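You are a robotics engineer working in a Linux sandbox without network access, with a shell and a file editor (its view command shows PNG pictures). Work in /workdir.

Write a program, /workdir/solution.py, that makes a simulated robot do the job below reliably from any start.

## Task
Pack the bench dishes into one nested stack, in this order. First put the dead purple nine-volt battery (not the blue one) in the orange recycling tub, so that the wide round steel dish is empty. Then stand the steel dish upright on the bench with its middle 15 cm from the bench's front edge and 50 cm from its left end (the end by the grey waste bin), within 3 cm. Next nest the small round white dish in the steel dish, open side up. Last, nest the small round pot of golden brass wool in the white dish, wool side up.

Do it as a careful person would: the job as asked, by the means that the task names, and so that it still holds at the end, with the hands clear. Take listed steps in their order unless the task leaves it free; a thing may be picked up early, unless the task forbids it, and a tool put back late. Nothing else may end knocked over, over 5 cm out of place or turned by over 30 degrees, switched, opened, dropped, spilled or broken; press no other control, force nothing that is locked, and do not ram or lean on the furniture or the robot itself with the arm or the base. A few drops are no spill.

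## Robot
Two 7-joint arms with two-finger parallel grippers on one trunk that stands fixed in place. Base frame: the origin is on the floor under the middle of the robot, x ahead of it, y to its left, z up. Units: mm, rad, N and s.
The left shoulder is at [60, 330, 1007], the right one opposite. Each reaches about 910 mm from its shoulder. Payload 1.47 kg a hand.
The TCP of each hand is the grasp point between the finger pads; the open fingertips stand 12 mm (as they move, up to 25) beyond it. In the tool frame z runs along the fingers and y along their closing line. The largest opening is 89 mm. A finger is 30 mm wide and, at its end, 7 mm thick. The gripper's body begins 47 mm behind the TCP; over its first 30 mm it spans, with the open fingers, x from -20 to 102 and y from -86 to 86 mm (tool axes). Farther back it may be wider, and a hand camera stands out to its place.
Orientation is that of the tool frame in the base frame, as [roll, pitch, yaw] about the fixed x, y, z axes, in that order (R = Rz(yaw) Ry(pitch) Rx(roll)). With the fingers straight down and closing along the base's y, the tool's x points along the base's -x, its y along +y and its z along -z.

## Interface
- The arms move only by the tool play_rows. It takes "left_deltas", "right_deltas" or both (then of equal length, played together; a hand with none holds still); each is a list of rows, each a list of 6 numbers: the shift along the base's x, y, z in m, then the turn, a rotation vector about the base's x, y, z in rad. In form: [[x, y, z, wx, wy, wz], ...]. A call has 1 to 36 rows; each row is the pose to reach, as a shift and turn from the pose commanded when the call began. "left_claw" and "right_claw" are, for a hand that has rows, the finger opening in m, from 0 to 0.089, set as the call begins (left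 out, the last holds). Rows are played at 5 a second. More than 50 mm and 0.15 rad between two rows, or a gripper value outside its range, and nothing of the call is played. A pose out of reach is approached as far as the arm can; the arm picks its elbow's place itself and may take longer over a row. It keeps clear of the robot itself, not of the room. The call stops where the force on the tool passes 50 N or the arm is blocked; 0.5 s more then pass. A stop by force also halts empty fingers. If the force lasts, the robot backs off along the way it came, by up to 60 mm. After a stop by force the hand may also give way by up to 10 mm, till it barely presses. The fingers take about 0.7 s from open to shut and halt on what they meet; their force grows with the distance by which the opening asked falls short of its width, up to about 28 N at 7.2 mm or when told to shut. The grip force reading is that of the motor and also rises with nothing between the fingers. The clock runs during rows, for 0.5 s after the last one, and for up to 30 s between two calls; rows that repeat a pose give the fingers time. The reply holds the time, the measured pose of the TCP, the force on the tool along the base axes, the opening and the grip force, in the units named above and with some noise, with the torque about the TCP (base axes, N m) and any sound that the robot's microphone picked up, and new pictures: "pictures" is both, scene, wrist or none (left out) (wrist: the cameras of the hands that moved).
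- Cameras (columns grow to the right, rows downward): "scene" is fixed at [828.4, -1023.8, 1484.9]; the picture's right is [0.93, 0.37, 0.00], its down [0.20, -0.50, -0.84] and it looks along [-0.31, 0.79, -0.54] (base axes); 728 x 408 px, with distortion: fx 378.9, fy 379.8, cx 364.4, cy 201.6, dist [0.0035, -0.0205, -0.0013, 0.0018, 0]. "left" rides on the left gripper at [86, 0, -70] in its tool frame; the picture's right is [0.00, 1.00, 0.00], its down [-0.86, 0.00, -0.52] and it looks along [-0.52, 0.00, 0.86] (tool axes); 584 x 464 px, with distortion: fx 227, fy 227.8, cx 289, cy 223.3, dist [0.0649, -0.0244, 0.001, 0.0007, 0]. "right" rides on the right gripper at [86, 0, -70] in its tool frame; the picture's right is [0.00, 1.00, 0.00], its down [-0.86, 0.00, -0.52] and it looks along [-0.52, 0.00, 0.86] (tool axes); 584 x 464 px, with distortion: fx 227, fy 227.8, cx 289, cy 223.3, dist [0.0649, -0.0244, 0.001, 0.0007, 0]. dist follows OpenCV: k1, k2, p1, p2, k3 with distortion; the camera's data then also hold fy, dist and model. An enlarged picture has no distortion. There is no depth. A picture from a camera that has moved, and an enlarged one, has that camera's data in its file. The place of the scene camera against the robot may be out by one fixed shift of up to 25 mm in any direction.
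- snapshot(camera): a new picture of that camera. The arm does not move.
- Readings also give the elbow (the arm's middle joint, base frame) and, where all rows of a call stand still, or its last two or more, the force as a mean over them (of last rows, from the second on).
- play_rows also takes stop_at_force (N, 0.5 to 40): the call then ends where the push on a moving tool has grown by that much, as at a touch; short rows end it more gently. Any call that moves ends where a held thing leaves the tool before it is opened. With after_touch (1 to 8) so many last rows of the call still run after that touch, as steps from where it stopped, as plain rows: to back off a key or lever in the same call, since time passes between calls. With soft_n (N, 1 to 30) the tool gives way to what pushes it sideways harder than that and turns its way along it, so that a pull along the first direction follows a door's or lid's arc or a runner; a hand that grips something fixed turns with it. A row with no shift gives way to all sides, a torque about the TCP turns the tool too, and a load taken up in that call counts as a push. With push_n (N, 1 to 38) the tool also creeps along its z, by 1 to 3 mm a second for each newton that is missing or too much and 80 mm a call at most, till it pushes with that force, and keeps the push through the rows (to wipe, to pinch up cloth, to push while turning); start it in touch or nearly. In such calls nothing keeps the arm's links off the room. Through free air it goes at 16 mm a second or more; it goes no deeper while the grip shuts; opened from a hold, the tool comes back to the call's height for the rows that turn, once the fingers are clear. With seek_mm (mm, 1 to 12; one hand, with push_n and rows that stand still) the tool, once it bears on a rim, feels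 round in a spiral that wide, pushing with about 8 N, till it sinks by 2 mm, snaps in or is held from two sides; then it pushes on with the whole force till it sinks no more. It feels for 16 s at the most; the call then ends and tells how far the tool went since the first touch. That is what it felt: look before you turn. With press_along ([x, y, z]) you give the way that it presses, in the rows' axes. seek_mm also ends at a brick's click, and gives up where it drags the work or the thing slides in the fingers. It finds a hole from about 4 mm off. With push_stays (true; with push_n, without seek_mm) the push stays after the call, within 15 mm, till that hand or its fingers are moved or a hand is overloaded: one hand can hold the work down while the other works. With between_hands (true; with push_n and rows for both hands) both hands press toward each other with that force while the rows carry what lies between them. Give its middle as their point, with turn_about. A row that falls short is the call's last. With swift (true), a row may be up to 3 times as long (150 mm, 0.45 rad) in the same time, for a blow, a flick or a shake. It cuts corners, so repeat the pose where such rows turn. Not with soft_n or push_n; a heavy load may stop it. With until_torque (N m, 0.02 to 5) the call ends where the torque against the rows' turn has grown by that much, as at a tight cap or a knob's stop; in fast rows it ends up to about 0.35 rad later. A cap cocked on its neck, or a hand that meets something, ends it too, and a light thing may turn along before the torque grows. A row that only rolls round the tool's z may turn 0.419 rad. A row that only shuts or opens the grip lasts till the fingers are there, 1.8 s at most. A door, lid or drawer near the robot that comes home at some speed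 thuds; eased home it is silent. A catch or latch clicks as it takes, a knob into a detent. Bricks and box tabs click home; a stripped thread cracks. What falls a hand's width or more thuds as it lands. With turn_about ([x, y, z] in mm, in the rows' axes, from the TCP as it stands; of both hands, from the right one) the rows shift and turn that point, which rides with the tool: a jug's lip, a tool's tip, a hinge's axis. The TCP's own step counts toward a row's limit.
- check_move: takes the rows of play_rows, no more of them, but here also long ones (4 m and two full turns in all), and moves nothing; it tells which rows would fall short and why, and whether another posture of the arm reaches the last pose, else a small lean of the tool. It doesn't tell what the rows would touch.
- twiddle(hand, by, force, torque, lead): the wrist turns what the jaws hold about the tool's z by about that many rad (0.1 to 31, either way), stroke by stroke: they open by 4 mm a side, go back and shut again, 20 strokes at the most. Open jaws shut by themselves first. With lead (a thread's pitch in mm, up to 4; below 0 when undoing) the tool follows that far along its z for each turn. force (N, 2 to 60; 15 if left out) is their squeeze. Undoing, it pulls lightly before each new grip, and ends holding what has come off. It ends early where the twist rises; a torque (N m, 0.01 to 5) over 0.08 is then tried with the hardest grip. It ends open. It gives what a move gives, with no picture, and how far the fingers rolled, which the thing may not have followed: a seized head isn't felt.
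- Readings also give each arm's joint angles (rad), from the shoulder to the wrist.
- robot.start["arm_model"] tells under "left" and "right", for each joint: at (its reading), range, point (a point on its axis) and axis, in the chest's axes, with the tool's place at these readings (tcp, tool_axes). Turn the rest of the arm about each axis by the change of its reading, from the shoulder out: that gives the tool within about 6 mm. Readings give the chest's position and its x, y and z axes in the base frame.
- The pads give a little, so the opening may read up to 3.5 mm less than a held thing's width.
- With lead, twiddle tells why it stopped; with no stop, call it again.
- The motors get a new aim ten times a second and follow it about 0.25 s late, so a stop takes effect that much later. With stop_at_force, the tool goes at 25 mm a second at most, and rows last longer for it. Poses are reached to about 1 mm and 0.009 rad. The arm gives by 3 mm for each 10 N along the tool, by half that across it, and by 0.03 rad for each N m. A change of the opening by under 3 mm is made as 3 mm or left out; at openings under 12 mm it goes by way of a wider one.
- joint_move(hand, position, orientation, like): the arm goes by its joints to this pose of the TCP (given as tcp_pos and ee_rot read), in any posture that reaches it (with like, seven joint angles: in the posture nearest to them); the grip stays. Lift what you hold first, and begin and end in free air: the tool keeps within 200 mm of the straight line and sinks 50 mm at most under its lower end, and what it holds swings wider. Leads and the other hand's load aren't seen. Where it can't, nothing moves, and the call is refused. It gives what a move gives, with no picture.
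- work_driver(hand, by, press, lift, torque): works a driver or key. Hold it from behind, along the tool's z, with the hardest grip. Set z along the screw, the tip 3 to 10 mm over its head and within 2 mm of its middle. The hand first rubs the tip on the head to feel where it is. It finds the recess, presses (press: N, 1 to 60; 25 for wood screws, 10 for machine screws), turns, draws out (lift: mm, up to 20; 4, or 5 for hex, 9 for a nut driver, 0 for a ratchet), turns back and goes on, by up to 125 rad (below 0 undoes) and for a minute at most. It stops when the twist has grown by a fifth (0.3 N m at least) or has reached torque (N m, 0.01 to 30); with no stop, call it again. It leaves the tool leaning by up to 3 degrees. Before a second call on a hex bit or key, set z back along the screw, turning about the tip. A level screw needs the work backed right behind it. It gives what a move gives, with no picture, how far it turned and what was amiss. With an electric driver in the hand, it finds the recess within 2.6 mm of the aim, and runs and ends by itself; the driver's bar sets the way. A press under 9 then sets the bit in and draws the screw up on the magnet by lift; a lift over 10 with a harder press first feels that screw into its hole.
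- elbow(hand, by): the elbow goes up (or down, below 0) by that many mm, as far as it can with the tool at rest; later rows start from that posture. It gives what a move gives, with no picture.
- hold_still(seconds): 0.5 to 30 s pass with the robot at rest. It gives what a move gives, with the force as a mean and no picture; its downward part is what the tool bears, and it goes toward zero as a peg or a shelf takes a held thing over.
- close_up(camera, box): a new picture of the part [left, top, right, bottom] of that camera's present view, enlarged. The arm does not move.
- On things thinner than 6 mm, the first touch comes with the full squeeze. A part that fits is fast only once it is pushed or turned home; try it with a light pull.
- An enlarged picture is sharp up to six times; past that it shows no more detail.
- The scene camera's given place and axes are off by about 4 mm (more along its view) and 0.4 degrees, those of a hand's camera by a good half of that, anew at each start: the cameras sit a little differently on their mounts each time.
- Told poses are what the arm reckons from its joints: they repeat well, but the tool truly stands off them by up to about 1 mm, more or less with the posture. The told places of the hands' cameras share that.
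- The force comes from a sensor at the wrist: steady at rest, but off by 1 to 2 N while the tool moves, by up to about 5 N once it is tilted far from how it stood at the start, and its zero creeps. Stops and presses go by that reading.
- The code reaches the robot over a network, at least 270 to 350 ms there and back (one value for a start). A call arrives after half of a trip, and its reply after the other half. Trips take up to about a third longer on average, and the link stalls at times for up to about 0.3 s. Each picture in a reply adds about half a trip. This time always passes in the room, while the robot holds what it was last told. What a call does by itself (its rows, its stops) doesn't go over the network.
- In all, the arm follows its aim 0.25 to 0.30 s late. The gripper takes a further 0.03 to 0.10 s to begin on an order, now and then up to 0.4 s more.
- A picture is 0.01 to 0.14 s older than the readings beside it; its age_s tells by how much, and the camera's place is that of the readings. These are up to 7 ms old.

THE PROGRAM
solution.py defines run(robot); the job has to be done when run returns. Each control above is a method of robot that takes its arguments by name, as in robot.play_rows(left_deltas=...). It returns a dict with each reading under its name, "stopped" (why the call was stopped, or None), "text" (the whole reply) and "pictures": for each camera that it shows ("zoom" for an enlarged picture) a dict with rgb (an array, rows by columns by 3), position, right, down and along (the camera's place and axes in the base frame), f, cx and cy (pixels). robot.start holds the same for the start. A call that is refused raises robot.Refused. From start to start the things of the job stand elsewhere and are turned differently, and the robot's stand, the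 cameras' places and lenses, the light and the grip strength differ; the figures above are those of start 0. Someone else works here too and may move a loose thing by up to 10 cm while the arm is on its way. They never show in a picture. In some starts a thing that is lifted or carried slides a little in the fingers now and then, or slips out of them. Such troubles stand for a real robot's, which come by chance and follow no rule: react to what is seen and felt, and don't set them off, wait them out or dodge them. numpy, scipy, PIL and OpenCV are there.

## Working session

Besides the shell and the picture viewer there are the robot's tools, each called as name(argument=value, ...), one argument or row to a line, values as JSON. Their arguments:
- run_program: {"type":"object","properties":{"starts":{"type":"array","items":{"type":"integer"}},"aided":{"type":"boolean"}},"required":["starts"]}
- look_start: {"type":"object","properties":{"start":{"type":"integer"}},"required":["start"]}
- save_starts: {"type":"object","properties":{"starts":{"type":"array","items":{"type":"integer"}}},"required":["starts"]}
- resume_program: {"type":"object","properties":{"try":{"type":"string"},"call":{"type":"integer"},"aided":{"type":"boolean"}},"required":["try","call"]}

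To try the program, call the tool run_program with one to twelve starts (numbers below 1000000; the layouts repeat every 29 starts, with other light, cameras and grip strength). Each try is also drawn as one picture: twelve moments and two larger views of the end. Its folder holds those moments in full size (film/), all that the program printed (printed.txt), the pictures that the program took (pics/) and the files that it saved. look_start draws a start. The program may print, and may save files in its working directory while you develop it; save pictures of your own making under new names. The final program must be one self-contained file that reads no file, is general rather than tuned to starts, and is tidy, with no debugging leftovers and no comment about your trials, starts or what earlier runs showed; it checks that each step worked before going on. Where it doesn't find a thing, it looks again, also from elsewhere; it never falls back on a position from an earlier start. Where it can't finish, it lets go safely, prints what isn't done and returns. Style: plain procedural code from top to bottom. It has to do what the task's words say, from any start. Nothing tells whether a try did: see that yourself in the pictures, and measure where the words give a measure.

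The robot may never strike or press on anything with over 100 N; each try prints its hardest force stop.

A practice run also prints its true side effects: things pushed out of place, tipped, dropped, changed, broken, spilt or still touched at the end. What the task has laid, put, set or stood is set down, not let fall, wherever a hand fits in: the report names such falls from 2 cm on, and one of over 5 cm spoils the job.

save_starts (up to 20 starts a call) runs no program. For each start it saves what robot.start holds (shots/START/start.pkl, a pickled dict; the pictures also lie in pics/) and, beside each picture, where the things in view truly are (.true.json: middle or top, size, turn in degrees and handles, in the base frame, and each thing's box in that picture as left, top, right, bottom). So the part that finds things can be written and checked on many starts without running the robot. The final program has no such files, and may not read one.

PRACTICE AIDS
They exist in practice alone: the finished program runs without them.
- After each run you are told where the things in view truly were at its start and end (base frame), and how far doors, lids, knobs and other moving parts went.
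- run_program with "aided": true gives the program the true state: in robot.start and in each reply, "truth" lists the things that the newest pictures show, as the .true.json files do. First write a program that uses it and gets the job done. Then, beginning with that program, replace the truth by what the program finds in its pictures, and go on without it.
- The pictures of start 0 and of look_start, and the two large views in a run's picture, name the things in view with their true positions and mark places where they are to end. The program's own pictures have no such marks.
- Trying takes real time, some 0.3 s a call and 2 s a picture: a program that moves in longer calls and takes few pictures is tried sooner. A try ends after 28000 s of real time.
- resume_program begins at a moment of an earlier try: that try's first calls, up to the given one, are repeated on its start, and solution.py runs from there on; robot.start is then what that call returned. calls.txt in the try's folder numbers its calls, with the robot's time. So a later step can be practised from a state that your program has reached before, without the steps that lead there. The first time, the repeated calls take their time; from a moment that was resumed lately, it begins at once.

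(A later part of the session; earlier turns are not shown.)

run_program(
  starts=[31,32,33,34,35,37,38,39,40,41,42,44],
  aided=true,
)

```text
start 31: the program ran to its end; ended at 334 s after 113 calls; force stops 0; side effects: none; picture: runs/011_start31/film.png
truly, at the start (base frame, mm): nine volt battery middle [590.0, 110.0, 938.0], turned -90.0 degrees; battery recycling tub middle [500.0, 359.0, 930.0], turned 64.0 degrees; parts dish middle [590.0, 110.0, 921.0], turned -90.0 degrees; bare bench front top [590.0, -170.0, 900.0], turned -90.0 degrees; oil dish middle [571.0, -235.0, 916.0], turned 154.0 degrees; brass wool pot middle [530.0, -361.0, 913.0], turned 11.0 degrees
truly, at the end (base frame, mm): nine volt battery middle [502.0, 356.0, 928.0], turned -121.0 degrees; battery recycling tub middle [502.0, 356.0, 930.0], turned 65.0 degrees; parts dish middle [597.0, -79.0, 921.0], turned -89.0 degrees; bare bench front top [590.0, -170.0, 900.0], turned -90.0 degrees; oil dish middle [595.0, -79.0, 930.0], turned 155.0 degrees; brass wool pot middle [596.0, -78.0, 934.0], turned 6.0 degrees; solder spool middle [770.0, -380.0, 917.0], turned -150.0 degrees; wiring block middle [780.0, -285.0, 916.0], turned -90.0 degrees; grimy bridge cover middle [775.0, 150.0, 908.0], turned -78.0 degrees; black probe lead middle [805.0, -202.0, 903.0]; rusty screw middle [851.0, 215.0, 903.0], turned -90.0 degrees; rusty screw middle [860.0, 203.0, 903.0], turned -70.0 degrees; spare pickup middle [780.0, 50.0, 908.0], turned -82.0 degrees; grimy knob middle [850.0, 120.0, 910.0], turned -90.0 degrees; red probe lead middle [803.0, -105.0, 903.0]; nine volt battery middle [760.0, -15.0, 924.0], turned -90.0 degrees
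truly, parts that move: cleaner start button slides from 0 (shut) to 3 (open) mm: -0 at the start, -0 to -0 on the way, -0 at the end; heat dial turns from 0 (shut) to 240 (open) degrees: 0 at the start, 0 to 0 on the way, 0 at the end
Done: the battery is in the tub, and the three dishes stand nested on their spot.
pur+ pur+ ste+ whi+ bra+ bra+ bra+ bra+ t=334 pics 65

start 32: the program ran to its end; ended at 243 s after 78 calls; force stops 0; side effects: none; picture: runs/011_start32/film.png
truly, at the start (base frame, mm): nine volt battery middle [640.0, 160.0, 938.0], turned -90.0 degrees; battery recycling tub middle [687.0, 338.0, 930.0], turned -26.0 degrees; parts dish middle [640.0, 160.0, 921.0], turned -90.0 degrees; bare bench front top [640.0, -120.0, 900.0], turned -90.0 degrees; oil dish middle [571.0, -311.0, 916.0], turned -91.0 degrees; brass wool pot middle [563.0, -428.0, 913.0], turned 112.0 degrees
truly, at the end (base frame, mm): battery recycling tub middle [687.0, 338.0, 930.0], turned -26.0 degrees; parts dish middle [646.0, -28.0, 921.0], turned -89.0 degrees; bare bench front top [640.0, -120.0, 900.0], turned -90.0 degrees; oil dish middle [648.0, -31.0, 930.0], turned -90.0 degrees; brass wool pot middle [648.0, -32.0, 934.0], turned 111.0 degrees; solder spool middle [820.0, -330.0, 917.0], turned -150.0 degrees; grimy bridge cover middle [825.0, 200.0, 908.0], turned -78.0 degrees; wiring block middle [830.0, -235.0, 916.0], turned -90.0 degrees; spare pickup middle [830.0, 100.0, 908.0], turned -82.0 degrees; nine volt battery middle [810.0, 35.0, 924.0], turned -90.0 degrees; black probe lead middle [855.0, -152.0, 903.0]
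truly, parts that move: cleaner start button slides from 0 (shut) to 3 (open) mm: -0 at the start, -0 to -0 on the way, -0 at the end; heat dial turns from 0 (shut) to 240 (open) degrees: 0 at the start, 0 to 0 on the way, 0 at the end; soldering station switch turns from -22 (shut) to 22 (open) degrees: -22 at the start, -22 to -22 on the way, -22 at the end; meter dial turns from 0 (shut) to 100 (open) degrees: 0 at the start, 0 to 0 on the way, 0 at the end
Done: the battery is in the tub, and the three dishes stand nested on their spot.
pur+ ste+ whi- whi+ bra+ t=242 pics 48

start 33: the program ran to its end; ended at 271 s after 89 calls; force stops 0; side effects: none; picture: runs/011_start33/film.png
truly, at the start (base frame, mm): nine volt battery middle [590.0, 160.0, 938.0], turned -90.0 degrees; battery recycling tub middle [639.0, 325.0, 930.0], turned 112.0 degrees; parts dish middle [590.0, 160.0, 921.0], turned -90.0 degrees; bare bench front top [590.0, -120.0, 900.0], turned -90.0 degrees; oil dish middle [528.0, -181.0, 916.0], turned -84.0 degrees; brass wool pot middle [536.0, -483.0, 913.0], turned 112.0 degrees
truly, at the end (base frame, mm): nine volt battery middle [639.0, 324.0, 928.0], turned -76.0 degrees; battery recycling tub middle [639.0, 325.0, 930.0], turned 112.0 degrees; parts dish middle [595.0, -30.0, 921.0], turned -90.0 degrees; bare bench front top [590.0, -120.0, 900.0], turned -90.0 degrees; oil dish middle [593.0, -32.0, 930.0], turned -84.0 degrees; brass wool pot middle [593.0, -33.0, 934.0], turned 114.0 degrees; solder spool middle [770.0, -330.0, 917.0], turned -150.0 degrees; grimy bridge cover middle [775.0, 200.0, 908.0], turned -78.0 degrees; wiring block middle [780.0, -235.0, 916.0], turned -90.0 degrees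; spare pickup middle [780.0, 100.0, 908.0], turned -82.0 degrees; rusty screw middle [851.0, 265.0, 903.0], turned -90.0 degrees; black probe lead middle [805.0, -152.0, 903.0]; rusty screw middle [860.0, 253.0, 903.0], turned -70.0 degrees; nine volt battery middle [760.0, 35.0, 924.0], turned -90.0 degrees; grimy knob middle [850.0, 170.0, 910.0], turned -90.0 degrees; iron cord middle [805.0, -529.0, 906.0]
truly, parts that move: cleaner start button slides from 0 (shut) to 3 (open) mm: -0 at the start, -0 to -0 on the way, -0 at the end; heat dial turns from 0 (shut) to 240 (open) degrees: 0 at the start, 0 to 0 on the way, 0 at the end; soldering station switch turns from -22 (shut) to 22 (open) degrees: -22 at the start, -22 to -22 on the way, -22 at the end
Done: the battery is in the tub, and the three dishes stand nested on their spot.
pur+ ste+ whi+ bra+ bra+ bra+ t=270 pics 54

start 34: the program ran to its end; ended at 245 s after 79 calls; force stops 0; side effects: none; picture: runs/011_start34/film.png
truly, at the start (base frame, mm): nine volt battery middle [540.0, 210.0, 938.0], turned -90.0 degrees; battery recycling tub middle [615.0, 377.0, 930.0], turned -144.0 degrees; parts dish middle [540.0, 210.0, 921.0], turned -90.0 degrees; bare bench front top [540.0, -70.0, 900.0], turned -90.0 degrees; oil dish middle [468.0, -163.0, 916.0], turned -93.0 degrees; brass wool pot middle [475.0, -495.0, 913.0], turned 50.0 degrees
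truly, at the end (base frame, mm): nine volt battery middle [614.0, 377.0, 928.0], turned -136.0 degrees; battery recycling tub middle [615.0, 377.0, 930.0], turned -144.0 degrees; parts dish middle [548.0, 19.0, 921.0], turned -89.0 degrees; bare bench front top [540.0, -70.0, 900.0], turned -90.0 degrees; oil dish middle [545.0, 17.0, 930.0], turned -93.0 degrees; brass wool pot middle [546.0, 16.0, 934.0], turned 43.0 degrees; solder spool middle [720.0, -280.0, 917.0], turned -150.0 degrees; grimy bridge cover middle [725.0, 250.0, 908.0], turned -78.0 degrees; spare pickup middle [730.0, 150.0, 908.0], turned -82.0 degrees; wiring block middle [730.0, -185.0, 916.0], turned -90.0 degrees; nine volt battery middle [710.0, 85.0, 924.0], turned -90.0 degrees; iron cord middle [755.0, -479.0, 906.0]; rusty screw middle [801.0, 315.0, 903.0], turned -90.0 degrees; grimy knob middle [800.0, 220.0, 910.0], turned -90.0 degrees; rusty screw middle [810.0, 303.0, 903.0], turned -70.0 degrees; black probe lead middle [755.0, -102.0, 903.0]
truly, parts that move: cleaner start button slides from 0 (shut) to 3 (open) mm: -0 at the start, -0 to -0 on the way, -0 at the end; ultrasonic cleaner lid turns from 0 (shut) to 98 (open) degrees: -0 at the start, -0 to -0 on the way, -0 at the end; heat dial turns from 0 (shut) to 240 (open) degrees: 0 at the start, 0 to 0 on the way, 0 at the end; soldering station switch turns from -22 (shut) to 22 (open) degrees: -22 at the start, -22 to -22 on the way, -22 at the end
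Done: the battery is in the tub, and the three dishes stand nested on their spot.
pur+ ste+ whi+ bra+ bra+ t=245 pics 48

start 35: the program ran to its end; ended at 216 s after 68 calls; force stops 0; side effects: none; picture: runs/011_start35/film.png
truly, at the start (base frame, mm): nine volt battery middle [590.0, 210.0, 938.0], turned -90.0 degrees; battery recycling tub middle [554.0, 361.0, 930.0], turned -12.0 degrees; parts dish middle [590.0, 210.0, 921.0], turned -90.0 degrees; bare bench front top [590.0, -70.0, 900.0], turned -90.0 degrees; oil dish middle [569.0, -137.0, 916.0], turned 110.0 degrees; brass wool pot middle [611.0, -460.0, 913.0], turned -2.0 degrees
truly, at the end (base frame, mm): nine volt battery middle [554.0, 360.0, 928.0], turned -16.0 degrees; battery recycling tub middle [554.0, 361.0, 930.0], turned -12.0 degrees; parts dish middle [597.0, 22.0, 921.0], turned -89.0 degrees; bare bench front top [590.0, -70.0, 900.0], turned -90.0 degrees; oil dish middle [597.0, 22.0, 930.0], turned 111.0 degrees; brass wool pot middle [597.0, 21.0, 934.0], turned -3.0 degrees; grimy bridge cover middle [775.0, 250.0, 908.0], turned -78.0 degrees; solder spool middle [770.0, -280.0, 917.0], turned -150.0 degrees; spare pickup middle [780.0, 150.0, 908.0], turned -82.0 degrees; wiring block middle [780.0, -185.0, 916.0], turned -90.0 degrees; nine volt battery middle [760.0, 85.0, 924.0], turned -90.0 degrees; iron cord middle [805.0, -479.0, 906.0]; rusty screw middle [851.0, 315.0, 903.0], turned -90.0 degrees; grimy knob middle [850.0, 220.0, 910.0], turned -90.0 degrees; rusty screw middle [860.0, 303.0, 903.0], turned -70.0 degrees; black probe lead middle [805.0, -102.0, 903.0]
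truly, parts that move: cleaner start button slides from 0 (shut) to 3 (open) mm: -0 at the start, -0 to -0 on the way, -0 at the end; ultrasonic cleaner lid turns from 0 (shut) to 98 (open) degrees: -0 at the start, -0 to -0 on the way, -0 at the end; heat dial turns from 0 (shut) to 240 (open) degrees: 0 at the start, 0 to 0 on the way, 0 at the end; soldering station switch turns from -22 (shut) to 22 (open) degrees: -22 at the start, -22 to -22 on the way, -22 at the end; meter dial turns from 0 (shut) to 100 (open) degrees: 0 at the start, 0 to 0 on the way, 0 at the end
Done: the battery is in the tub, and the three dishes stand nested on their spot.
pur+ ste+ whi+ bra+ t=215 pics 41

start 37: the program ran to its end; ended at 209 s after 68 calls; force stops 0; side effects: none; picture: runs/011_start37/film.png
truly, at the start (base frame, mm): nine volt battery middle [590.0, 110.0, 938.0], turned -90.0 degrees; battery recycling tub middle [574.0, 246.0, 930.0], turned -87.0 degrees; parts dish middle [590.0, 110.0, 921.0], turned -90.0 degrees; bare bench front top [590.0, -170.0, 900.0], turned -90.0 degrees; oil dish middle [535.0, -237.0, 916.0], turned 20.0 degrees; brass wool pot middle [529.0, -433.0, 913.0], turned 74.0 degrees
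truly, at the end (base frame, mm): nine volt battery middle [575.0, 246.0, 928.0], turned -90.0 degrees; battery recycling tub middle [574.0, 246.0, 930.0], turned -87.0 degrees; parts dish middle [595.0, -79.0, 921.0], turned -90.0 degrees; bare bench front top [590.0, -170.0, 900.0], turned -90.0 degrees; oil dish middle [594.0, -83.0, 930.0], turned 19.0 degrees; brass wool pot middle [593.0, -84.0, 934.0], turned 70.0 degrees; solder spool middle [770.0, -380.0, 917.0], turned -150.0 degrees; wiring block middle [780.0, -285.0, 916.0], turned -90.0 degrees; grimy bridge cover middle [775.0, 150.0, 908.0], turned -78.0 degrees; black probe lead middle [805.0, -202.0, 903.0]; rusty screw middle [851.0, 215.0, 903.0], turned -90.0 degrees; rusty screw middle [860.0, 203.0, 903.0], turned -70.0 degrees; spare pickup middle [780.0, 50.0, 908.0], turned -82.0 degrees; grimy knob middle [850.0, 120.0, 910.0], turned -90.0 degrees; red probe lead middle [803.0, -106.0, 903.0]; nine volt battery middle [760.0, -15.0, 924.0], turned -90.0 degrees
truly, parts that move: cleaner start button slides from 0 (shut) to 3 (open) mm: -0 at the start, -0 to -0 on the way, -0 at the end; heat dial turns from 0 (shut) to 240 (open) degrees: 0 at the start, 0 to 0 on the way, 0 at the end
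Done: the battery is in the tub, and the three dishes stand nested on their spot.
pur+ ste+ whi+ bra+ t=208 pics 41

start 38: the program ran to its end; ended at 213 s after 68 calls; force stops 0; side effects: none; picture: runs/011_start38/film.png
truly, at the start (base frame, mm): nine volt battery middle [640.0, 210.0, 938.0], turned -90.0 degrees; battery recycling tub middle [686.0, 432.0, 930.0], turned -82.0 degrees; parts dish middle [640.0, 210.0, 921.0], turned -90.0 degrees; bare bench front top [640.0, -70.0, 900.0], turned -90.0 degrees; oil dish middle [573.0, -164.0, 916.0], turned -134.0 degrees; brass wool pot middle [572.0, -290.0, 913.0], turned -155.0 degrees
truly, at the end (base frame, mm): battery recycling tub middle [686.0, 432.0, 930.0], turned -82.0 degrees; parts dish middle [646.0, 21.0, 921.0], turned -89.0 degrees; bare bench front top [640.0, -70.0, 900.0], turned -90.0 degrees; oil dish middle [646.0, 18.0, 930.0], turned -132.0 degrees; brass wool pot middle [646.0, 17.0, 934.0], turned -154.0 degrees; solder spool middle [820.0, -280.0, 917.0], turned -150.0 degrees; spare pickup middle [830.0, 150.0, 908.0], turned -82.0 degrees; wiring block middle [830.0, -185.0, 916.0], turned -90.0 degrees; nine volt battery middle [810.0, 85.0, 924.0], turned -90.0 degrees; iron cord middle [855.0, -479.0, 906.0]
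truly, parts that move: cleaner start button slides from 0 (shut) to 3 (open) mm: -0 at the start, -0 to -0 on the way, -0 at the end; heat dial turns from 0 (shut) to 240 (open) degrees: 0 at the start, 0 to 0 on the way, 0 at the end; soldering station switch turns from -22 (shut) to 22 (open) degrees: -22 at the start, -22 to -22 on the way, -22 at the end; meter dial turns from 0 (shut) to 100 (open) degrees: 0 at the start, 0 to 0 on the way, 0 at the end
Done: the battery is in the tub, and the three dishes stand nested on their spot.
pur+ ste+ whi+ bra+ t=213 pics 41

start 39: the program ran to its end; ended at 211 s after 68 calls; force stops 0; side effects: none; picture: runs/011_start39/film.png
truly, at the start (base frame, mm): nine volt battery middle [590.0, 110.0, 938.0], turned -90.0 degrees; battery recycling tub middle [590.0, 311.0, 930.0], turned 34.0 degrees; parts dish middle [590.0, 110.0, 921.0], turned -90.0 degrees; bare bench front top [590.0, -170.0, 900.0], turned -90.0 degrees; oil dish middle [528.0, -324.0, 916.0], turned 100.0 degrees; brass wool pot middle [611.0, -561.0, 913.0], turned 24.0 degrees
truly, at the end (base frame, mm): nine volt battery middle [590.0, 310.0, 928.0], turned -150.0 degrees; battery recycling tub middle [590.0, 311.0, 930.0], turned 34.0 degrees; parts dish middle [597.0, -72.0, 921.0], turned -83.0 degrees; bare bench front top [590.0, -170.0, 900.0], turned -90.0 degrees; oil dish middle [599.0, -70.0, 930.0], turned 99.0 degrees; brass wool pot middle [601.0, -71.0, 934.0], turned 23.0 degrees; solder spool middle [770.0, -380.0, 917.0], turned -150.0 degrees; wiring block middle [780.0, -285.0, 916.0], turned -90.0 degrees; grimy bridge cover middle [775.0, 150.0, 908.0], turned -78.0 degrees; black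 probe lead middle [805.0, -202.0, 903.0]; rusty screw middle [851.0, 215.0, 903.0], turned -90.0 degrees; rusty screw middle [860.0, 203.0, 903.0], turned -70.0 degrees; spare pickup middle [780.0, 50.0, 908.0], turned -82.0 degrees; grimy knob middle [850.0, 120.0, 910.0], turned -90.0 degrees; red probe lead middle [803.0, -106.0, 903.0]; nine volt battery middle [760.0, -15.0, 924.0], turned -90.0 degrees
truly, parts that move: cleaner start button slides from 0 (shut) to 3 (open) mm: -0 at the start, -0 to -0 on the way, -0 at the end; heat dial turns from 0 (shut) to 240 (open) degrees: 0 at the start, 0 to 0 on the way, 0 at the end; meter dial turns from 0 (shut) to 100 (open) degrees: 0 at the start, 0 to 0 on the way, 0 at the end; soldering station switch turns from -22 (shut) to 22 (open) degrees: -22 at the start, -22 to -22 on the way, -22 at the end
Done: the battery is in the tub, and the three dishes stand nested on their spot.
pur+ ste+ whi+ bra+ t=211 pics 41

start 40: the program ran to its end; ended at 210 s after 68 calls; force stops 0; side effects: none; picture: runs/011_start40/film.png
truly, at the start (base frame, mm): nine volt battery middle [540.0, 210.0, 938.0], turned -90.0 degrees; battery recycling tub middle [646.0, 359.0, 930.0], turned 42.0 degrees; parts dish middle [540.0, 210.0, 921.0], turned -90.0 degrees; bare bench front top [540.0, -70.0, 900.0], turned -90.0 degrees; oil dish middle [474.0, -136.0, 916.0], turned -113.0 degrees; brass wool pot middle [543.0, -282.0, 913.0], turned 111.0 degrees
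truly, at the end (base frame, mm): nine volt battery middle [646.0, 358.0, 928.0], turned -135.0 degrees; battery recycling tub middle [646.0, 359.0, 930.0], turned 42.0 degrees; parts dish middle [548.0, 21.0, 921.0], turned -90.0 degrees; bare bench front top [540.0, -70.0, 900.0], turned -90.0 degrees; oil dish middle [546.0, 18.0, 930.0], turned -114.0 degrees; brass wool pot middle [547.0, 18.0, 934.0], turned 111.0 degrees; grimy bridge cover middle [725.0, 250.0, 908.0], turned -78.0 degrees; solder spool middle [720.0, -280.0, 917.0], turned -150.0 degrees; spare pickup middle [730.0, 150.0, 908.0], turned -82.0 degrees; wiring block middle [730.0, -185.0, 916.0], turned -90.0 degrees; nine volt battery middle [710.0, 85.0, 924.0], turned -90.0 degrees; iron cord middle [755.0, -479.0, 906.0]; rusty screw middle [801.0, 315.0, 903.0], turned -90.0 degrees; grimy knob middle [800.0, 220.0, 910.0], turned -90.0 degrees; rusty screw middle [810.0, 303.0, 903.0], turned -70.0 degrees; black probe lead middle [755.0, -102.0, 903.0]
truly, parts that move: cleaner start button slides from 0 (shut) to 3 (open) mm: -0 at the start, -0 to -0 on the way, -0 at the end; ultrasonic cleaner lid turns from 0 (shut) to 98 (open) degrees: -0 at the start, -0 to -0 on the way, -0 at the end; heat dial turns from 0 (shut) to 240 (open) degrees: 0 at the start, 0 to 0 on the way, 0 at the end; soldering station switch turns from -22 (shut) to 22 (open) degrees: -22 at the start, -22 to -22 on the way, -22 at the end
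Done: the battery is in the tub, and the three dishes stand nested on their spot.
pur+ ste+ whi+ bra+ t=210 pics 41

start 41: the program ran to its end; ended at 219 s after 68 calls; force stops 0; side effects: none; picture: runs/011_start41/film.png
truly, at the start (base frame, mm): nine volt battery middle [540.0, 160.0, 938.0], turned -90.0 degrees; battery recycling tub middle [645.0, 309.0, 930.0], turned -172.0 degrees; parts dish middle [540.0, 160.0, 921.0], turned -90.0 degrees; bare bench front top [540.0, -120.0, 900.0], turned -90.0 degrees; oil dish middle [499.0, -186.0, 916.0], turned 99.0 degrees; brass wool pot middle [515.0, -499.0, 913.0], turned 146.0 degrees; nine volt battery middle [710.0, 35.0, 924.0], turned -90.0 degrees
truly, at the end (base frame, mm): nine volt battery middle [645.0, 309.0, 928.0], turned -166.0 degrees; battery recycling tub middle [645.0, 309.0, 930.0], turned -172.0 degrees; parts dish middle [548.0, -29.0, 921.0], turned -89.0 degrees; bare bench front top [540.0, -120.0, 900.0], turned -90.0 degrees; oil dish middle [548.0, -29.0, 930.0], turned 98.0 degrees; brass wool pot middle [548.0, -29.0, 934.0], turned 146.0 degrees; solder spool middle [720.0, -330.0, 917.0], turned -150.0 degrees; grimy bridge cover middle [725.0, 200.0, 908.0], turned -78.0 degrees; wiring block middle [730.0, -235.0, 916.0], turned -90.0 degrees; rusty screw middle [801.0, 265.0, 903.0], turned -90.0 degrees; spare pickup middle [730.0, 100.0, 908.0], turned -82.0 degrees; rusty screw middle [810.0, 253.0, 903.0], turned -70.0 degrees; grimy knob middle [800.0, 170.0, 910.0], turned -90.0 degrees; black probe lead middle [755.0, -152.0, 903.0]; nine volt battery middle [710.0, 35.0, 924.0], turned -90.0 degrees; iron cord middle [755.0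, -529.0, 906.0]
truly, parts that move: cleaner start button slides from 0 (shut) to 3 (open) mm: -0 at the start, -0 to -0 on the way, -0 at the end; ultrasonic cleaner lid turns from 0 (shut) to 98 (open) degrees: -0 at the start, -0 to -0 on the way, -0 at the end; heat dial turns from 0 (shut) to 240 (open) degrees: 0 at the start, 0 to 0 on the way, 0 at the end; soldering station switch turns from -22 (shut) to 22 (open) degrees: -22 at the start, -22 to -22 on the way, -22 at the end
Done: the battery is in the tub, and the three dishes stand nested on their spot.
pur+ ste+ whi+ bra+ t=218 pics 41

start 42: the program ran to its end; ended at 230 s after 77 calls; force stops 0; side effects: none; picture: runs/011_start42/film.png
truly, at the start (base frame, mm): nine volt battery middle [590.0, 160.0, 938.0], turned -90.0 degrees; battery recycling tub middle [707.0, 306.0, 930.0], turned 52.0 degrees; parts dish middle [590.0, 160.0, 921.0], turned -90.0 degrees; bare bench front top [590.0, -120.0, 900.0], turned -90.0 degrees; oil dish middle [526.0, -188.0, 916.0], turned 59.0 degrees; brass wool pot middle [477.0, -414.0, 913.0], turned 58.0 degrees
truly, at the end (base frame, mm): nine volt battery middle [708.0, 305.0, 928.0], turned -121.0 degrees; battery recycling tub middle [707.0, 306.0, 930.0], turned 52.0 degrees; parts dish middle [593.0, -28.0, 921.0], turned -77.0 degrees; bare bench front top [590.0, -120.0, 900.0], turned -90.0 degrees; oil dish middle [590.0, -27.0, 930.0], turned 62.0 degrees; brass wool pot middle [590.0, -27.0, 934.0], turned 57.0 degrees; solder spool middle [770.0, -330.0, 917.0], turned -150.0 degrees; grimy bridge cover middle [775.0, 200.0, 908.0], turned -78.0 degrees; wiring block middle [780.0, -235.0,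 916.0], turned -90.0 degrees; spare pickup middle [780.0, 100.0, 908.0], turned -82.0 degrees; rusty screw middle [851.0, 265.0, 903.0], turned -90.0 degrees; nine volt battery middle [760.0, 35.0, 924.0], turned -90.0 degrees; rusty screw middle [860.0, 253.0, 903.0], turned -70.0 degrees; black probe lead middle [805.0, -152.0, 903.0]; grimy knob middle [850.0, 170.0, 910.0], turned -90.0 degrees; iron cord middle [805.0, -529.0, 906.0]
truly, parts that move: cleaner start button slides from 0 (shut) to 3 (open) mm: -0 at the start, -0 to -0 on the way, -0 at the end; heat dial turns from 0 (shut) to 240 (open) degrees: 0 at the start, 0 to 0 on the way, 0 at the end; soldering station switch turns from -22 (shut) to 22 (open) degrees: -22 at the start, -22 to -22 on the way, -22 at the end; ultrasonic cleaner lid turns from 0 (shut) to 98 (open) degrees: -0 at the start, -0 to -0 on the way, -0 at the end
Done: the battery is in the tub, and the three dishes stand nested on their spot.
pur+ ste+ ste+ whi+ bra+ t=230 pics 45

start 44: the program ran to its end; ended at 274 s after 88 calls; force stops 0; side effects: none; picture: runs/011_start44/film.png
truly, at the start (base frame, mm): nine volt battery middle [540.0, 160.0, 938.0], turned -90.0 degrees; battery recycling tub middle [519.0, 396.0, 930.0], turned 41.0 degrees; parts dish middle [540.0, 160.0, 921.0], turned -90.0 degrees; bare bench front top [540.0, -120.0, 900.0], turned -90.0 degrees; oil dish middle [492.0, -205.0, 916.0], turned 53.0 degrees; brass wool pot middle [621.0, -524.0, 913.0], turned 24.0 degrees
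truly, at the end (base frame, mm): battery recycling tub middle [519.0, 396.0, 930.0], turned 41.0 degrees; parts dish middle [550.0, -28.0, 921.0], turned -90.0 degrees; bare bench front top [540.0, -120.0, 900.0], turned -90.0 degrees; oil dish middle [547.0, -28.0, 930.0], turned 55.0 degrees; brass wool pot middle [547.0, -29.0, 934.0], turned 27.0 degrees; solder spool middle [720.0, -330.0, 917.0], turned -150.0 degrees; wiring block middle [730.0, -235.0, 916.0], turned -90.0 degrees; spare pickup middle [730.0, 100.0, 908.0], turned -82.0 degrees; black probe lead middle [755.0, -152.0, 903.0]; nine volt battery middle [710.0, 35.0, 924.0], turned -90.0 degrees; iron cord middle [755.0, -529.0, 906.0]; soldering iron middle [919.0, -418.0, 943.0], turned -90.0 degrees; red probe lead middle [753.0, -55.0, 903.0]
truly, parts that move: cleaner start button slides from 0 (shut) to 3 (open) mm: -0 at the start, -0 to -0 on the way, -0 at the end; heat dial turns from 0 (shut) to 240 (open) degrees: 0 at the start, 0 to 0 on the way, 0 at the end; soldering station switch turns from -22 (shut) to 22 (open) degrees: -22 at the start, -22 to -22 on the way, -22 at the end; fume fan switch turns from -22 (shut) to 22 (open) degrees: -22 at the start, -22 to -22 on the way, -22 at the end
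Done: the battery is in the tub, and the three dishes stand nested on their spot.
pur+ ste- ste+ whi+ bra+ bra+ t=274 pics 54
```

```bash
cd /workdir; sed -n '/plan_carry/,$p' runs/011_start31/log.txt | grep -v "true oil\|true parts" | cut -c1-190 | awk '/pick_up|lower|stopped|left the|true|has_moved|find /' | head -120
```

```text
        true nine volt battery [590.0, 110.0, 938.0] -90.0 0
  ## pick_up True
        true nine volt battery [591.0, 110.0, 984.0] -90.0 2
        true nine volt battery [501.0, 359.0, 984.0] -120.0 1
        true battery recycling tub [498.0, 361.0, 930.0] 63.0 0
  ## has_moved False
t84.6 left n23 at [497.4, 361.6, 970.4] F [0.3, -0.1, 0.2] w 26.4 g 28.1 j7 -0.686 stopped in row 17 (left hand): the force on the tool changed by as muc 
        true nine volt battery [502.0, 359.0, 929.0] -120.0 1
  ## lower (np.False_, np.float64(20.1))
        true nine volt battery [501.0, 358.0, 984.0] -120.0 1
        true nine volt battery [590.0, 110.0, 985.0] -90.0 1
        true battery recycling tub [502.0, 356.0, 930.0] 65.0 0
t95.2 left n24 at [586.0, 110.2, 980.3] F [0.4, 0.0, 0.6] w 26.4 g 27.7 j7 0.485 stopped in row 14 (left hand): the force on the tool changed by as muc 
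        true nine volt battery [590.0, 110.0, 939.0] -90.0 1
  ## lower (np.False_, np.float64(20.1))
        true nine volt battery [591.0, 110.0, 938.0] -90.0 0
  ## find ('orange tub', 2, 'orange tub top [501.9 356.1 959.7] yaw 64 tilt [0. 0.] h60 s0.90')
  ## find ('purple battery', 2, 'purple battery top [590.2 110.3 957.7] yaw 89 tilt [0. 0.] h44 s1.00')
  ## pick_up True
        true nine volt battery [590.0, 110.0, 1003.0] -91.0 1
        true nine volt battery [502.0, 356.0, 1004.0] -121.0 0
  ## has_moved False
t128.4 left n23 at [498.6, 357.8, 950.8] F [0.3, 0.1, 0.3] w 26.4 g 27.9 j7 -0.684 stopped in row 21 (left hand): the force on the tool changed by as muc 
        true nine volt battery [502.0, 356.0, 928.0] -121.0 0
  ## lower (np.True_, np.float64(0.5))
        true nine volt battery [502.0, 356.0, 928.0] -121.0 0
  ## find ('orange tub', 2, 'orange tub top [502.2 356.3 959.7] yaw 64 tilt [-0.  0.] h60 s0.91')
  ## find ('purple battery', 2, 'purple battery top [501.3 355.6 946.2] yaw 61 tilt [ 0. -0.] h44 s0.77')
  ## find ('steel dish', 2, 'steel dish top [589.5 110.6 941.1] yaw -21 tilt [0. 0.] h41 s0.87')
  ## pick_up True
t159.6 left n11 at [526.6, -50.6, 948.3] F [0.1, -0.4, -1.9] w 4.1 g 26.2 j7 -1.019 stopped in row 7 (left hand): the force on the tool changed by as much 
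  ## lower (np.True_, np.float64(2.9))
  ## find ('steel dish', 2, 'steel dish top [596.4 -78.4 941.2] yaw 7 tilt [-0.  0.] h41 s0.83')
  ## find ('steel dish', 2, 'steel dish top [595.8 -79.  941.4] yaw 9 tilt [-0.  0.] h41 s0.86')
  ## find ('white dish', 2, 'white dish top [ 570.  -234.5  930.3] yaw 9 tilt [0. 0.] h30 s1.00')
  ## pick_up True
  ## has_moved False
t203.2 right n19 at [545.5, -88.5, 955.4] F [0.5, 0.0, 0.0] w 6.7 g 28.2 j7 2.035 stopped in row 13 (right hand): the force on the tool changed by as mu 
  ## lower (np.True_, np.float64(1.1))
  ## find ('steel dish', 2, 'steel dish top [595.6 -78.9 941.5] yaw -8 tilt [-0.  0.] h41 s0.77')
  ## find ('white dish', 2, 'white dish top [594.  -78.3 944.5] yaw -8 tilt [-0.  0.] h30 s0.92')
  ## find ('steel dish', 2, 'steel dish top [596.2 -78.6 941.4] yaw 7 tilt [-0. -0.] h41 s0.78')
  ## find ('white dish', 2, 'white dish top [594.2 -78.4 944.8] yaw 9 tilt [-0. -0.] h30 s0.93')
  ## find ('brass wool pot', 2, 'brass wool pot top [ 529.4 -360.2  926.4] yaw -8 tilt [0. 0.] h26 s0.93')
  ## pick_up True
t235.6 right n8 at [529.1, -360.1, 988.4] F [0.1, 0.0, -0.4] w 0.0 g 22.5 j7 0.005 stopped in row 6 (right hand): the held thing left the tool; the comma 
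        true brass wool pot [530.0, -357.0, 913.0] 10.0 0
  ## find ('steel dish', 2, 'steel dish top [595.7 -78.9 941.4] yaw 8 tilt [-0.  0.] h41 s0.85')
  ## find ('white dish', 2, 'white dish top [594.1 -78.4 944.5] yaw 9 tilt [-0.  0.] h30 s0.94')
  ## find ('brass wool pot', 2, 'brass wool pot top [ 529.3 -356.7  926.3] yaw 9 tilt [-0.  0.] h26 s0.92')
  ## pick_up True
t261.6 right n8 at [529.6, -355.9, 997.9] F [-0.1, -0.4, -0.7] w 0.0 g 22.4 j7 0.01 stopped in row 8 (right hand): the held thing left the tool; the comma 
        true brass wool pot [536.0, -360.0, 913.0] 7.0 0
  ## find ('steel dish', 2, 'steel dish top [595.6 -78.9 941.3] yaw -24 tilt [-0.  0.] h41 s0.79')
  ## find ('white dish', 2, 'white dish top [593.9 -78.6 944.6] yaw 8 tilt [-0.  0.] h30 s0.94')
  ## find ('brass wool pot', 2, 'brass wool pot top [ 534.8 -359.3  926.4] yaw 7 tilt [-0.  0.] h26 s0.93')
  ## pick_up True
t287.3 right n8 at [534.8, -360.0, 983.5] F [0.1, -0.2, -0.2] w 16.1 g 3.5 j7 -0.003 stopped in row 6 (right hand): the held thing left the tool; the comma 
        true brass wool pot [535.0, -360.0, 913.0] 5.0 0
  ## find ('steel dish', 2, 'steel dish top [595.8 -78.9 941.4] yaw 8 tilt [-0.  0.] h41 s0.82')
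  ## find ('white dish', 2, 'white dish top [594.1 -78.6 944.5] yaw 9 tilt [-0.  0.] h30 s0.93')
  ## find ('brass wool pot', 2, 'brass wool pot top [ 534.3 -359.   926.3] yaw -7 tilt [0. 0.] h26 s0.94')
        true brass wool pot [535.0, -359.0, 913.0] 5.0 0
  ## pick_up True
        true brass wool pot [535.0, -360.0, 976.0] 5.0 0
        true brass wool pot [595.0, -78.0, 977.0] 5.0 1
  ## has_moved False
t321.1 right n18 at [594.5, -78.2, 957.8] F [-0.1, -0.2, -0.3] w 63.1 g 27.9 j7 0.466 stopped in row 13 (right hand): the force on the tool changed by as mu 
        true brass wool pot [595.0, -78.0, 936.0] 5.0 0
  ## lower (np.True_, np.float64(2.4))
        true brass wool pot [596.0, -78.0, 934.0] 6.0 0
  ## find ('steel dish', 2, 'steel dish top [595.8 -79.1 941.5] yaw -8 tilt [-0.  0.] h41 s0.83')
  ## find ('white dish', 2, 'white dish top [594.1 -79.3 944.4] yaw 10 tilt [0. 0.] h30 s0.92')
  ## find ('brass wool pot', 2, 'brass wool pot top [595.4 -77.7 947.3] yaw -21 tilt [-0.  0.] h26 s0.99')
```

```bash
cd /workdir; for s in 33 34 42 44 32; do echo == $s; sed -n '/plan_carry/,$p' runs/011_start$s/log.txt | cut -c1-170 | grep -B3 -A4 "left the\|pick_up False\|has_moved True\|lower (np.False" | head -60; done
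```

```text
== 33
        true brass wool pot [536.0, -484.0, 913.0] 112.0 0
  ## stands_there (True, 'brass wool pot top [ 535.2 -484.2  926.4] yaw -9 tilt [-0.  0.] h26 s0.95', array([ 535.6, -483. ,  926.4]))
  ## pick_up True
t192.7 right n8 at [532.7, -481.8, 980.3] F [0.0, -0.1, -0.5] w 0.0 g 15.8 j7 0.005 stopped in row 5 (right hand): the held thing left the tool; the comma 
        true brass wool pot [535.0, -484.0, 913.0] 115.0 0
t195.0 right n4 at [532.8, -482.0, 980.3] F [0.1, -0.2, -0.5] w 68.7 g 0.1 j7 0.003  
t196.9 right n5 at [528.0, -480.6, 1015.5] F [0.1, -0.2, -0.3] w 68.7 g 0.1 j7 0.012  
t200.9 right n15 at [496.2, 18.7, 1042.2] F [-0.3, -0.2, -0.3] w 68.7 g 0.0 j7 0.23  pic 39
--
  ## pick_up True
t220.5 right n8 at [534.8, -483.6, 998.2] F [-0.1, -0.2, -2.1] w 63.5 g 20.0 j7 -0.012  
        true brass wool pot [536.0, -484.0, 977.0] 114.0 0
t224.3 right n23 at [574.2, -176.2, 998.7] F [-0.2, -0.4, -0.4] w 0.3 g 3.6 j7 0.616 stopped in row 15 (right hand): the held thing left the tool; the comm pic 45
        true brass wool pot [570.0, -224.0, 913.0] 118.0 0
t226.8 right n4 at [574.1, -175.9, 998.9] F [0.0, -0.2, -0.4] w 69.3 g 0.1 j7 0.613  
t228.9 right n5 at [573.9, -176.0, 1033.8] F [-0.2, 0.0, -0.3] w 69.3 g 0.0 j7 0.613  
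t232.0 right n11 at [496.5, 17.8, 1042.4] F [-0.1, -0.3, -0.4] w 69.3 g 0.1 j7 0.22  pic 46
== 34
  ## pick_up True
t194.1 right n8 at [475.3, -495.8, 998.2] F [0.1, 0.3, -1.6] w 63.6 g 24.3 j7 -0.016  
        true brass wool pot [475.0, -496.0, 974.0] 45.0 0
t197.4 right n26 at [508.1, -254.6, 998.8] F [0.2, 0.5, 0.4] w 0.0 g 19.7 j7 0.513 stopped in row 12 (right hand): the held thing left the tool; the comm pic 39
        true brass wool pot [503.0, -301.0, 913.0] 42.0 0
t200.0 right n4 at [508.2, -254.6, 998.9] F [-0.1, 0.4, -0.1] w 69.2 g 0.1 j7 0.515  
t202.0 right n5 at [507.9, -254.5, 1034.0] F [0.0, 0.5, -0.1] w 69.2 g 0.1 j7 0.51  
t205.3 right n12 at [445.2, 56.2, 1042.2] F [0.0, 0.3, 0.0] w 69.2 g 0.1 j7 0.222  pic 40
== 42
  ## pick_up True
t107.4 left n4 at [520.2, 182.1, 964.3] F [0.2, 0.0, -2.4] w 5.5 g 27.6 j7 -1.478  
        true parts dish [590.0, 161.0, 940.0] -89.0 0
t110.1 left n11 at [523.1, -6.0, 965.0] F [0.1, -0.2, 0.4] w 0.0 g 20.0 j7 -1.087 stopped in row 11 (left hand): the held thing left the tool; the comma 
        true parts dish [609.0, 16.0, 921.0] -78.0 0
t112.0 left n4 at [523.1, -6.0, 965.2] F [0.6, 0.1, 0.5] w 24.0 g 0.1 j7 -1.086  
t113.8 left n5 at [509.8, -2.4, 998.1] F [0.5, 0.1, 0.6] w 24.0 g 0.0 j7 -1.082  
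t117.2 left n13 at [592.0, 81.3, 1042.9] F [-0.5, 0.1, 0.1] w 24.0 g 0.2 j7 -0.237  pic 22
== 44
t110.6 left n4 at [470.9, 185.0, 946.0] F [-0.2, -0.1, 0.1] w 0.0 g 20.7 j7 -1.518  pic 21
t112.9 left n4 at [471.0, 185.0, 946.0] F [-0.2, -0.1, 0.1] w 34.1 g 0.2 j7 -1.518  
t115.2 left n7 at [456.0, 190.6, 995.8] F [-0.2, -0.1, -0.2] w 34.1 g 0.0 j7 -1.51  
  ## pick_up False
t118.8 left n14 at [511.9, 265.4, 1042.4] F [-0.2, -0.2, -0.1] w 34.1 g 0.0 j7 -0.246  pic 22
t121.4 left n7 at [451.6, 95.8, 1043.5] F [-0.3, 0.0, 0.0] w 34.1 g 0.2 j7 0.19  pic 23
  ## find ('steel dish', 2, 'steel dish top [596.9 240.  941.2] yaw -21 tilt [-0.  0.] h41 s0.99')
t124.9 left n12 at [494.4, 276.4, 1042.2] F [-0.3, -0.1, 0.0] w 34.1 g 0.0 j7 0.911  pic 24
--
  ## pick_up True
t223.0 right n8 at [620.4, -524.7, 998.3] F [0.0, 0.6, -1.8] w 63.2 g 24.4 j7 -0.075  
        true brass wool pot [621.0, -525.0, 976.0] 25.0 0
t226.3 right n25 at [583.2, -275.2, 998.8] F [-0.2, 0.1, -0.4] w 4.4 g 3.3 j7 0.422 stopped in row 13 (right hand): the held thing left the tool; the comm pic 45
        true brass wool pot [589.0, -321.0, 913.0] 26.0 0
t228.8 right n4 at [583.1, -275.2, 998.9] F [-0.1, 0.6, 0.1] w 69.2 g 0.1 j7 0.419  
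t230.7 right n5 at [583.1, -275.3, 1033.8] F [-0.2, 0.6, -0.2] w 69.2 g 0.0 j7 0.421  
t233.8 right n11 at [449.1, 17.5, 1042.2] F [-0.4, 0.2, 0.1] w 69.2 g 0.1 j7 0.216  pic 46
== 32
        true oil dish [544.0, -253.0, 916.0] -89.0 0
t149.6 right n4 at [518.7, -313.1, 947.4] F [0.1, 0.2, 1.0] w 33.9 g 0.4 j7 1.627  
t151.9 right n7 at [498.8, -314.4, 995.2] F [0.6, 0.2, 0.4] w 33.9 g 0.0 j7 1.634  
  ## pick_up False
t156.5 right n19 at [550.8, 24.6, 1042.2] F [0.1, 0.1, 0.3] w 33.9 g 0.0 j7 0.206  pic 29
t159.0 right n7 at [633.6, -137.7, 1043.4] F [0.3, 0.4, 0.4] w 33.9 g 0.1 j7 -0.183  pic 30
  ## find ('steel dish', 2, 'steel dish top [646.6 -28.6 941.4] yaw 9 tilt [-0. -0.] h41 s0.87')
t161.5 right n7 at [507.3, -223.4, 1042.4] F [0.3, 0.5, 0.6] w 33.9 g 0.0 j7 0.276  pic 31
```

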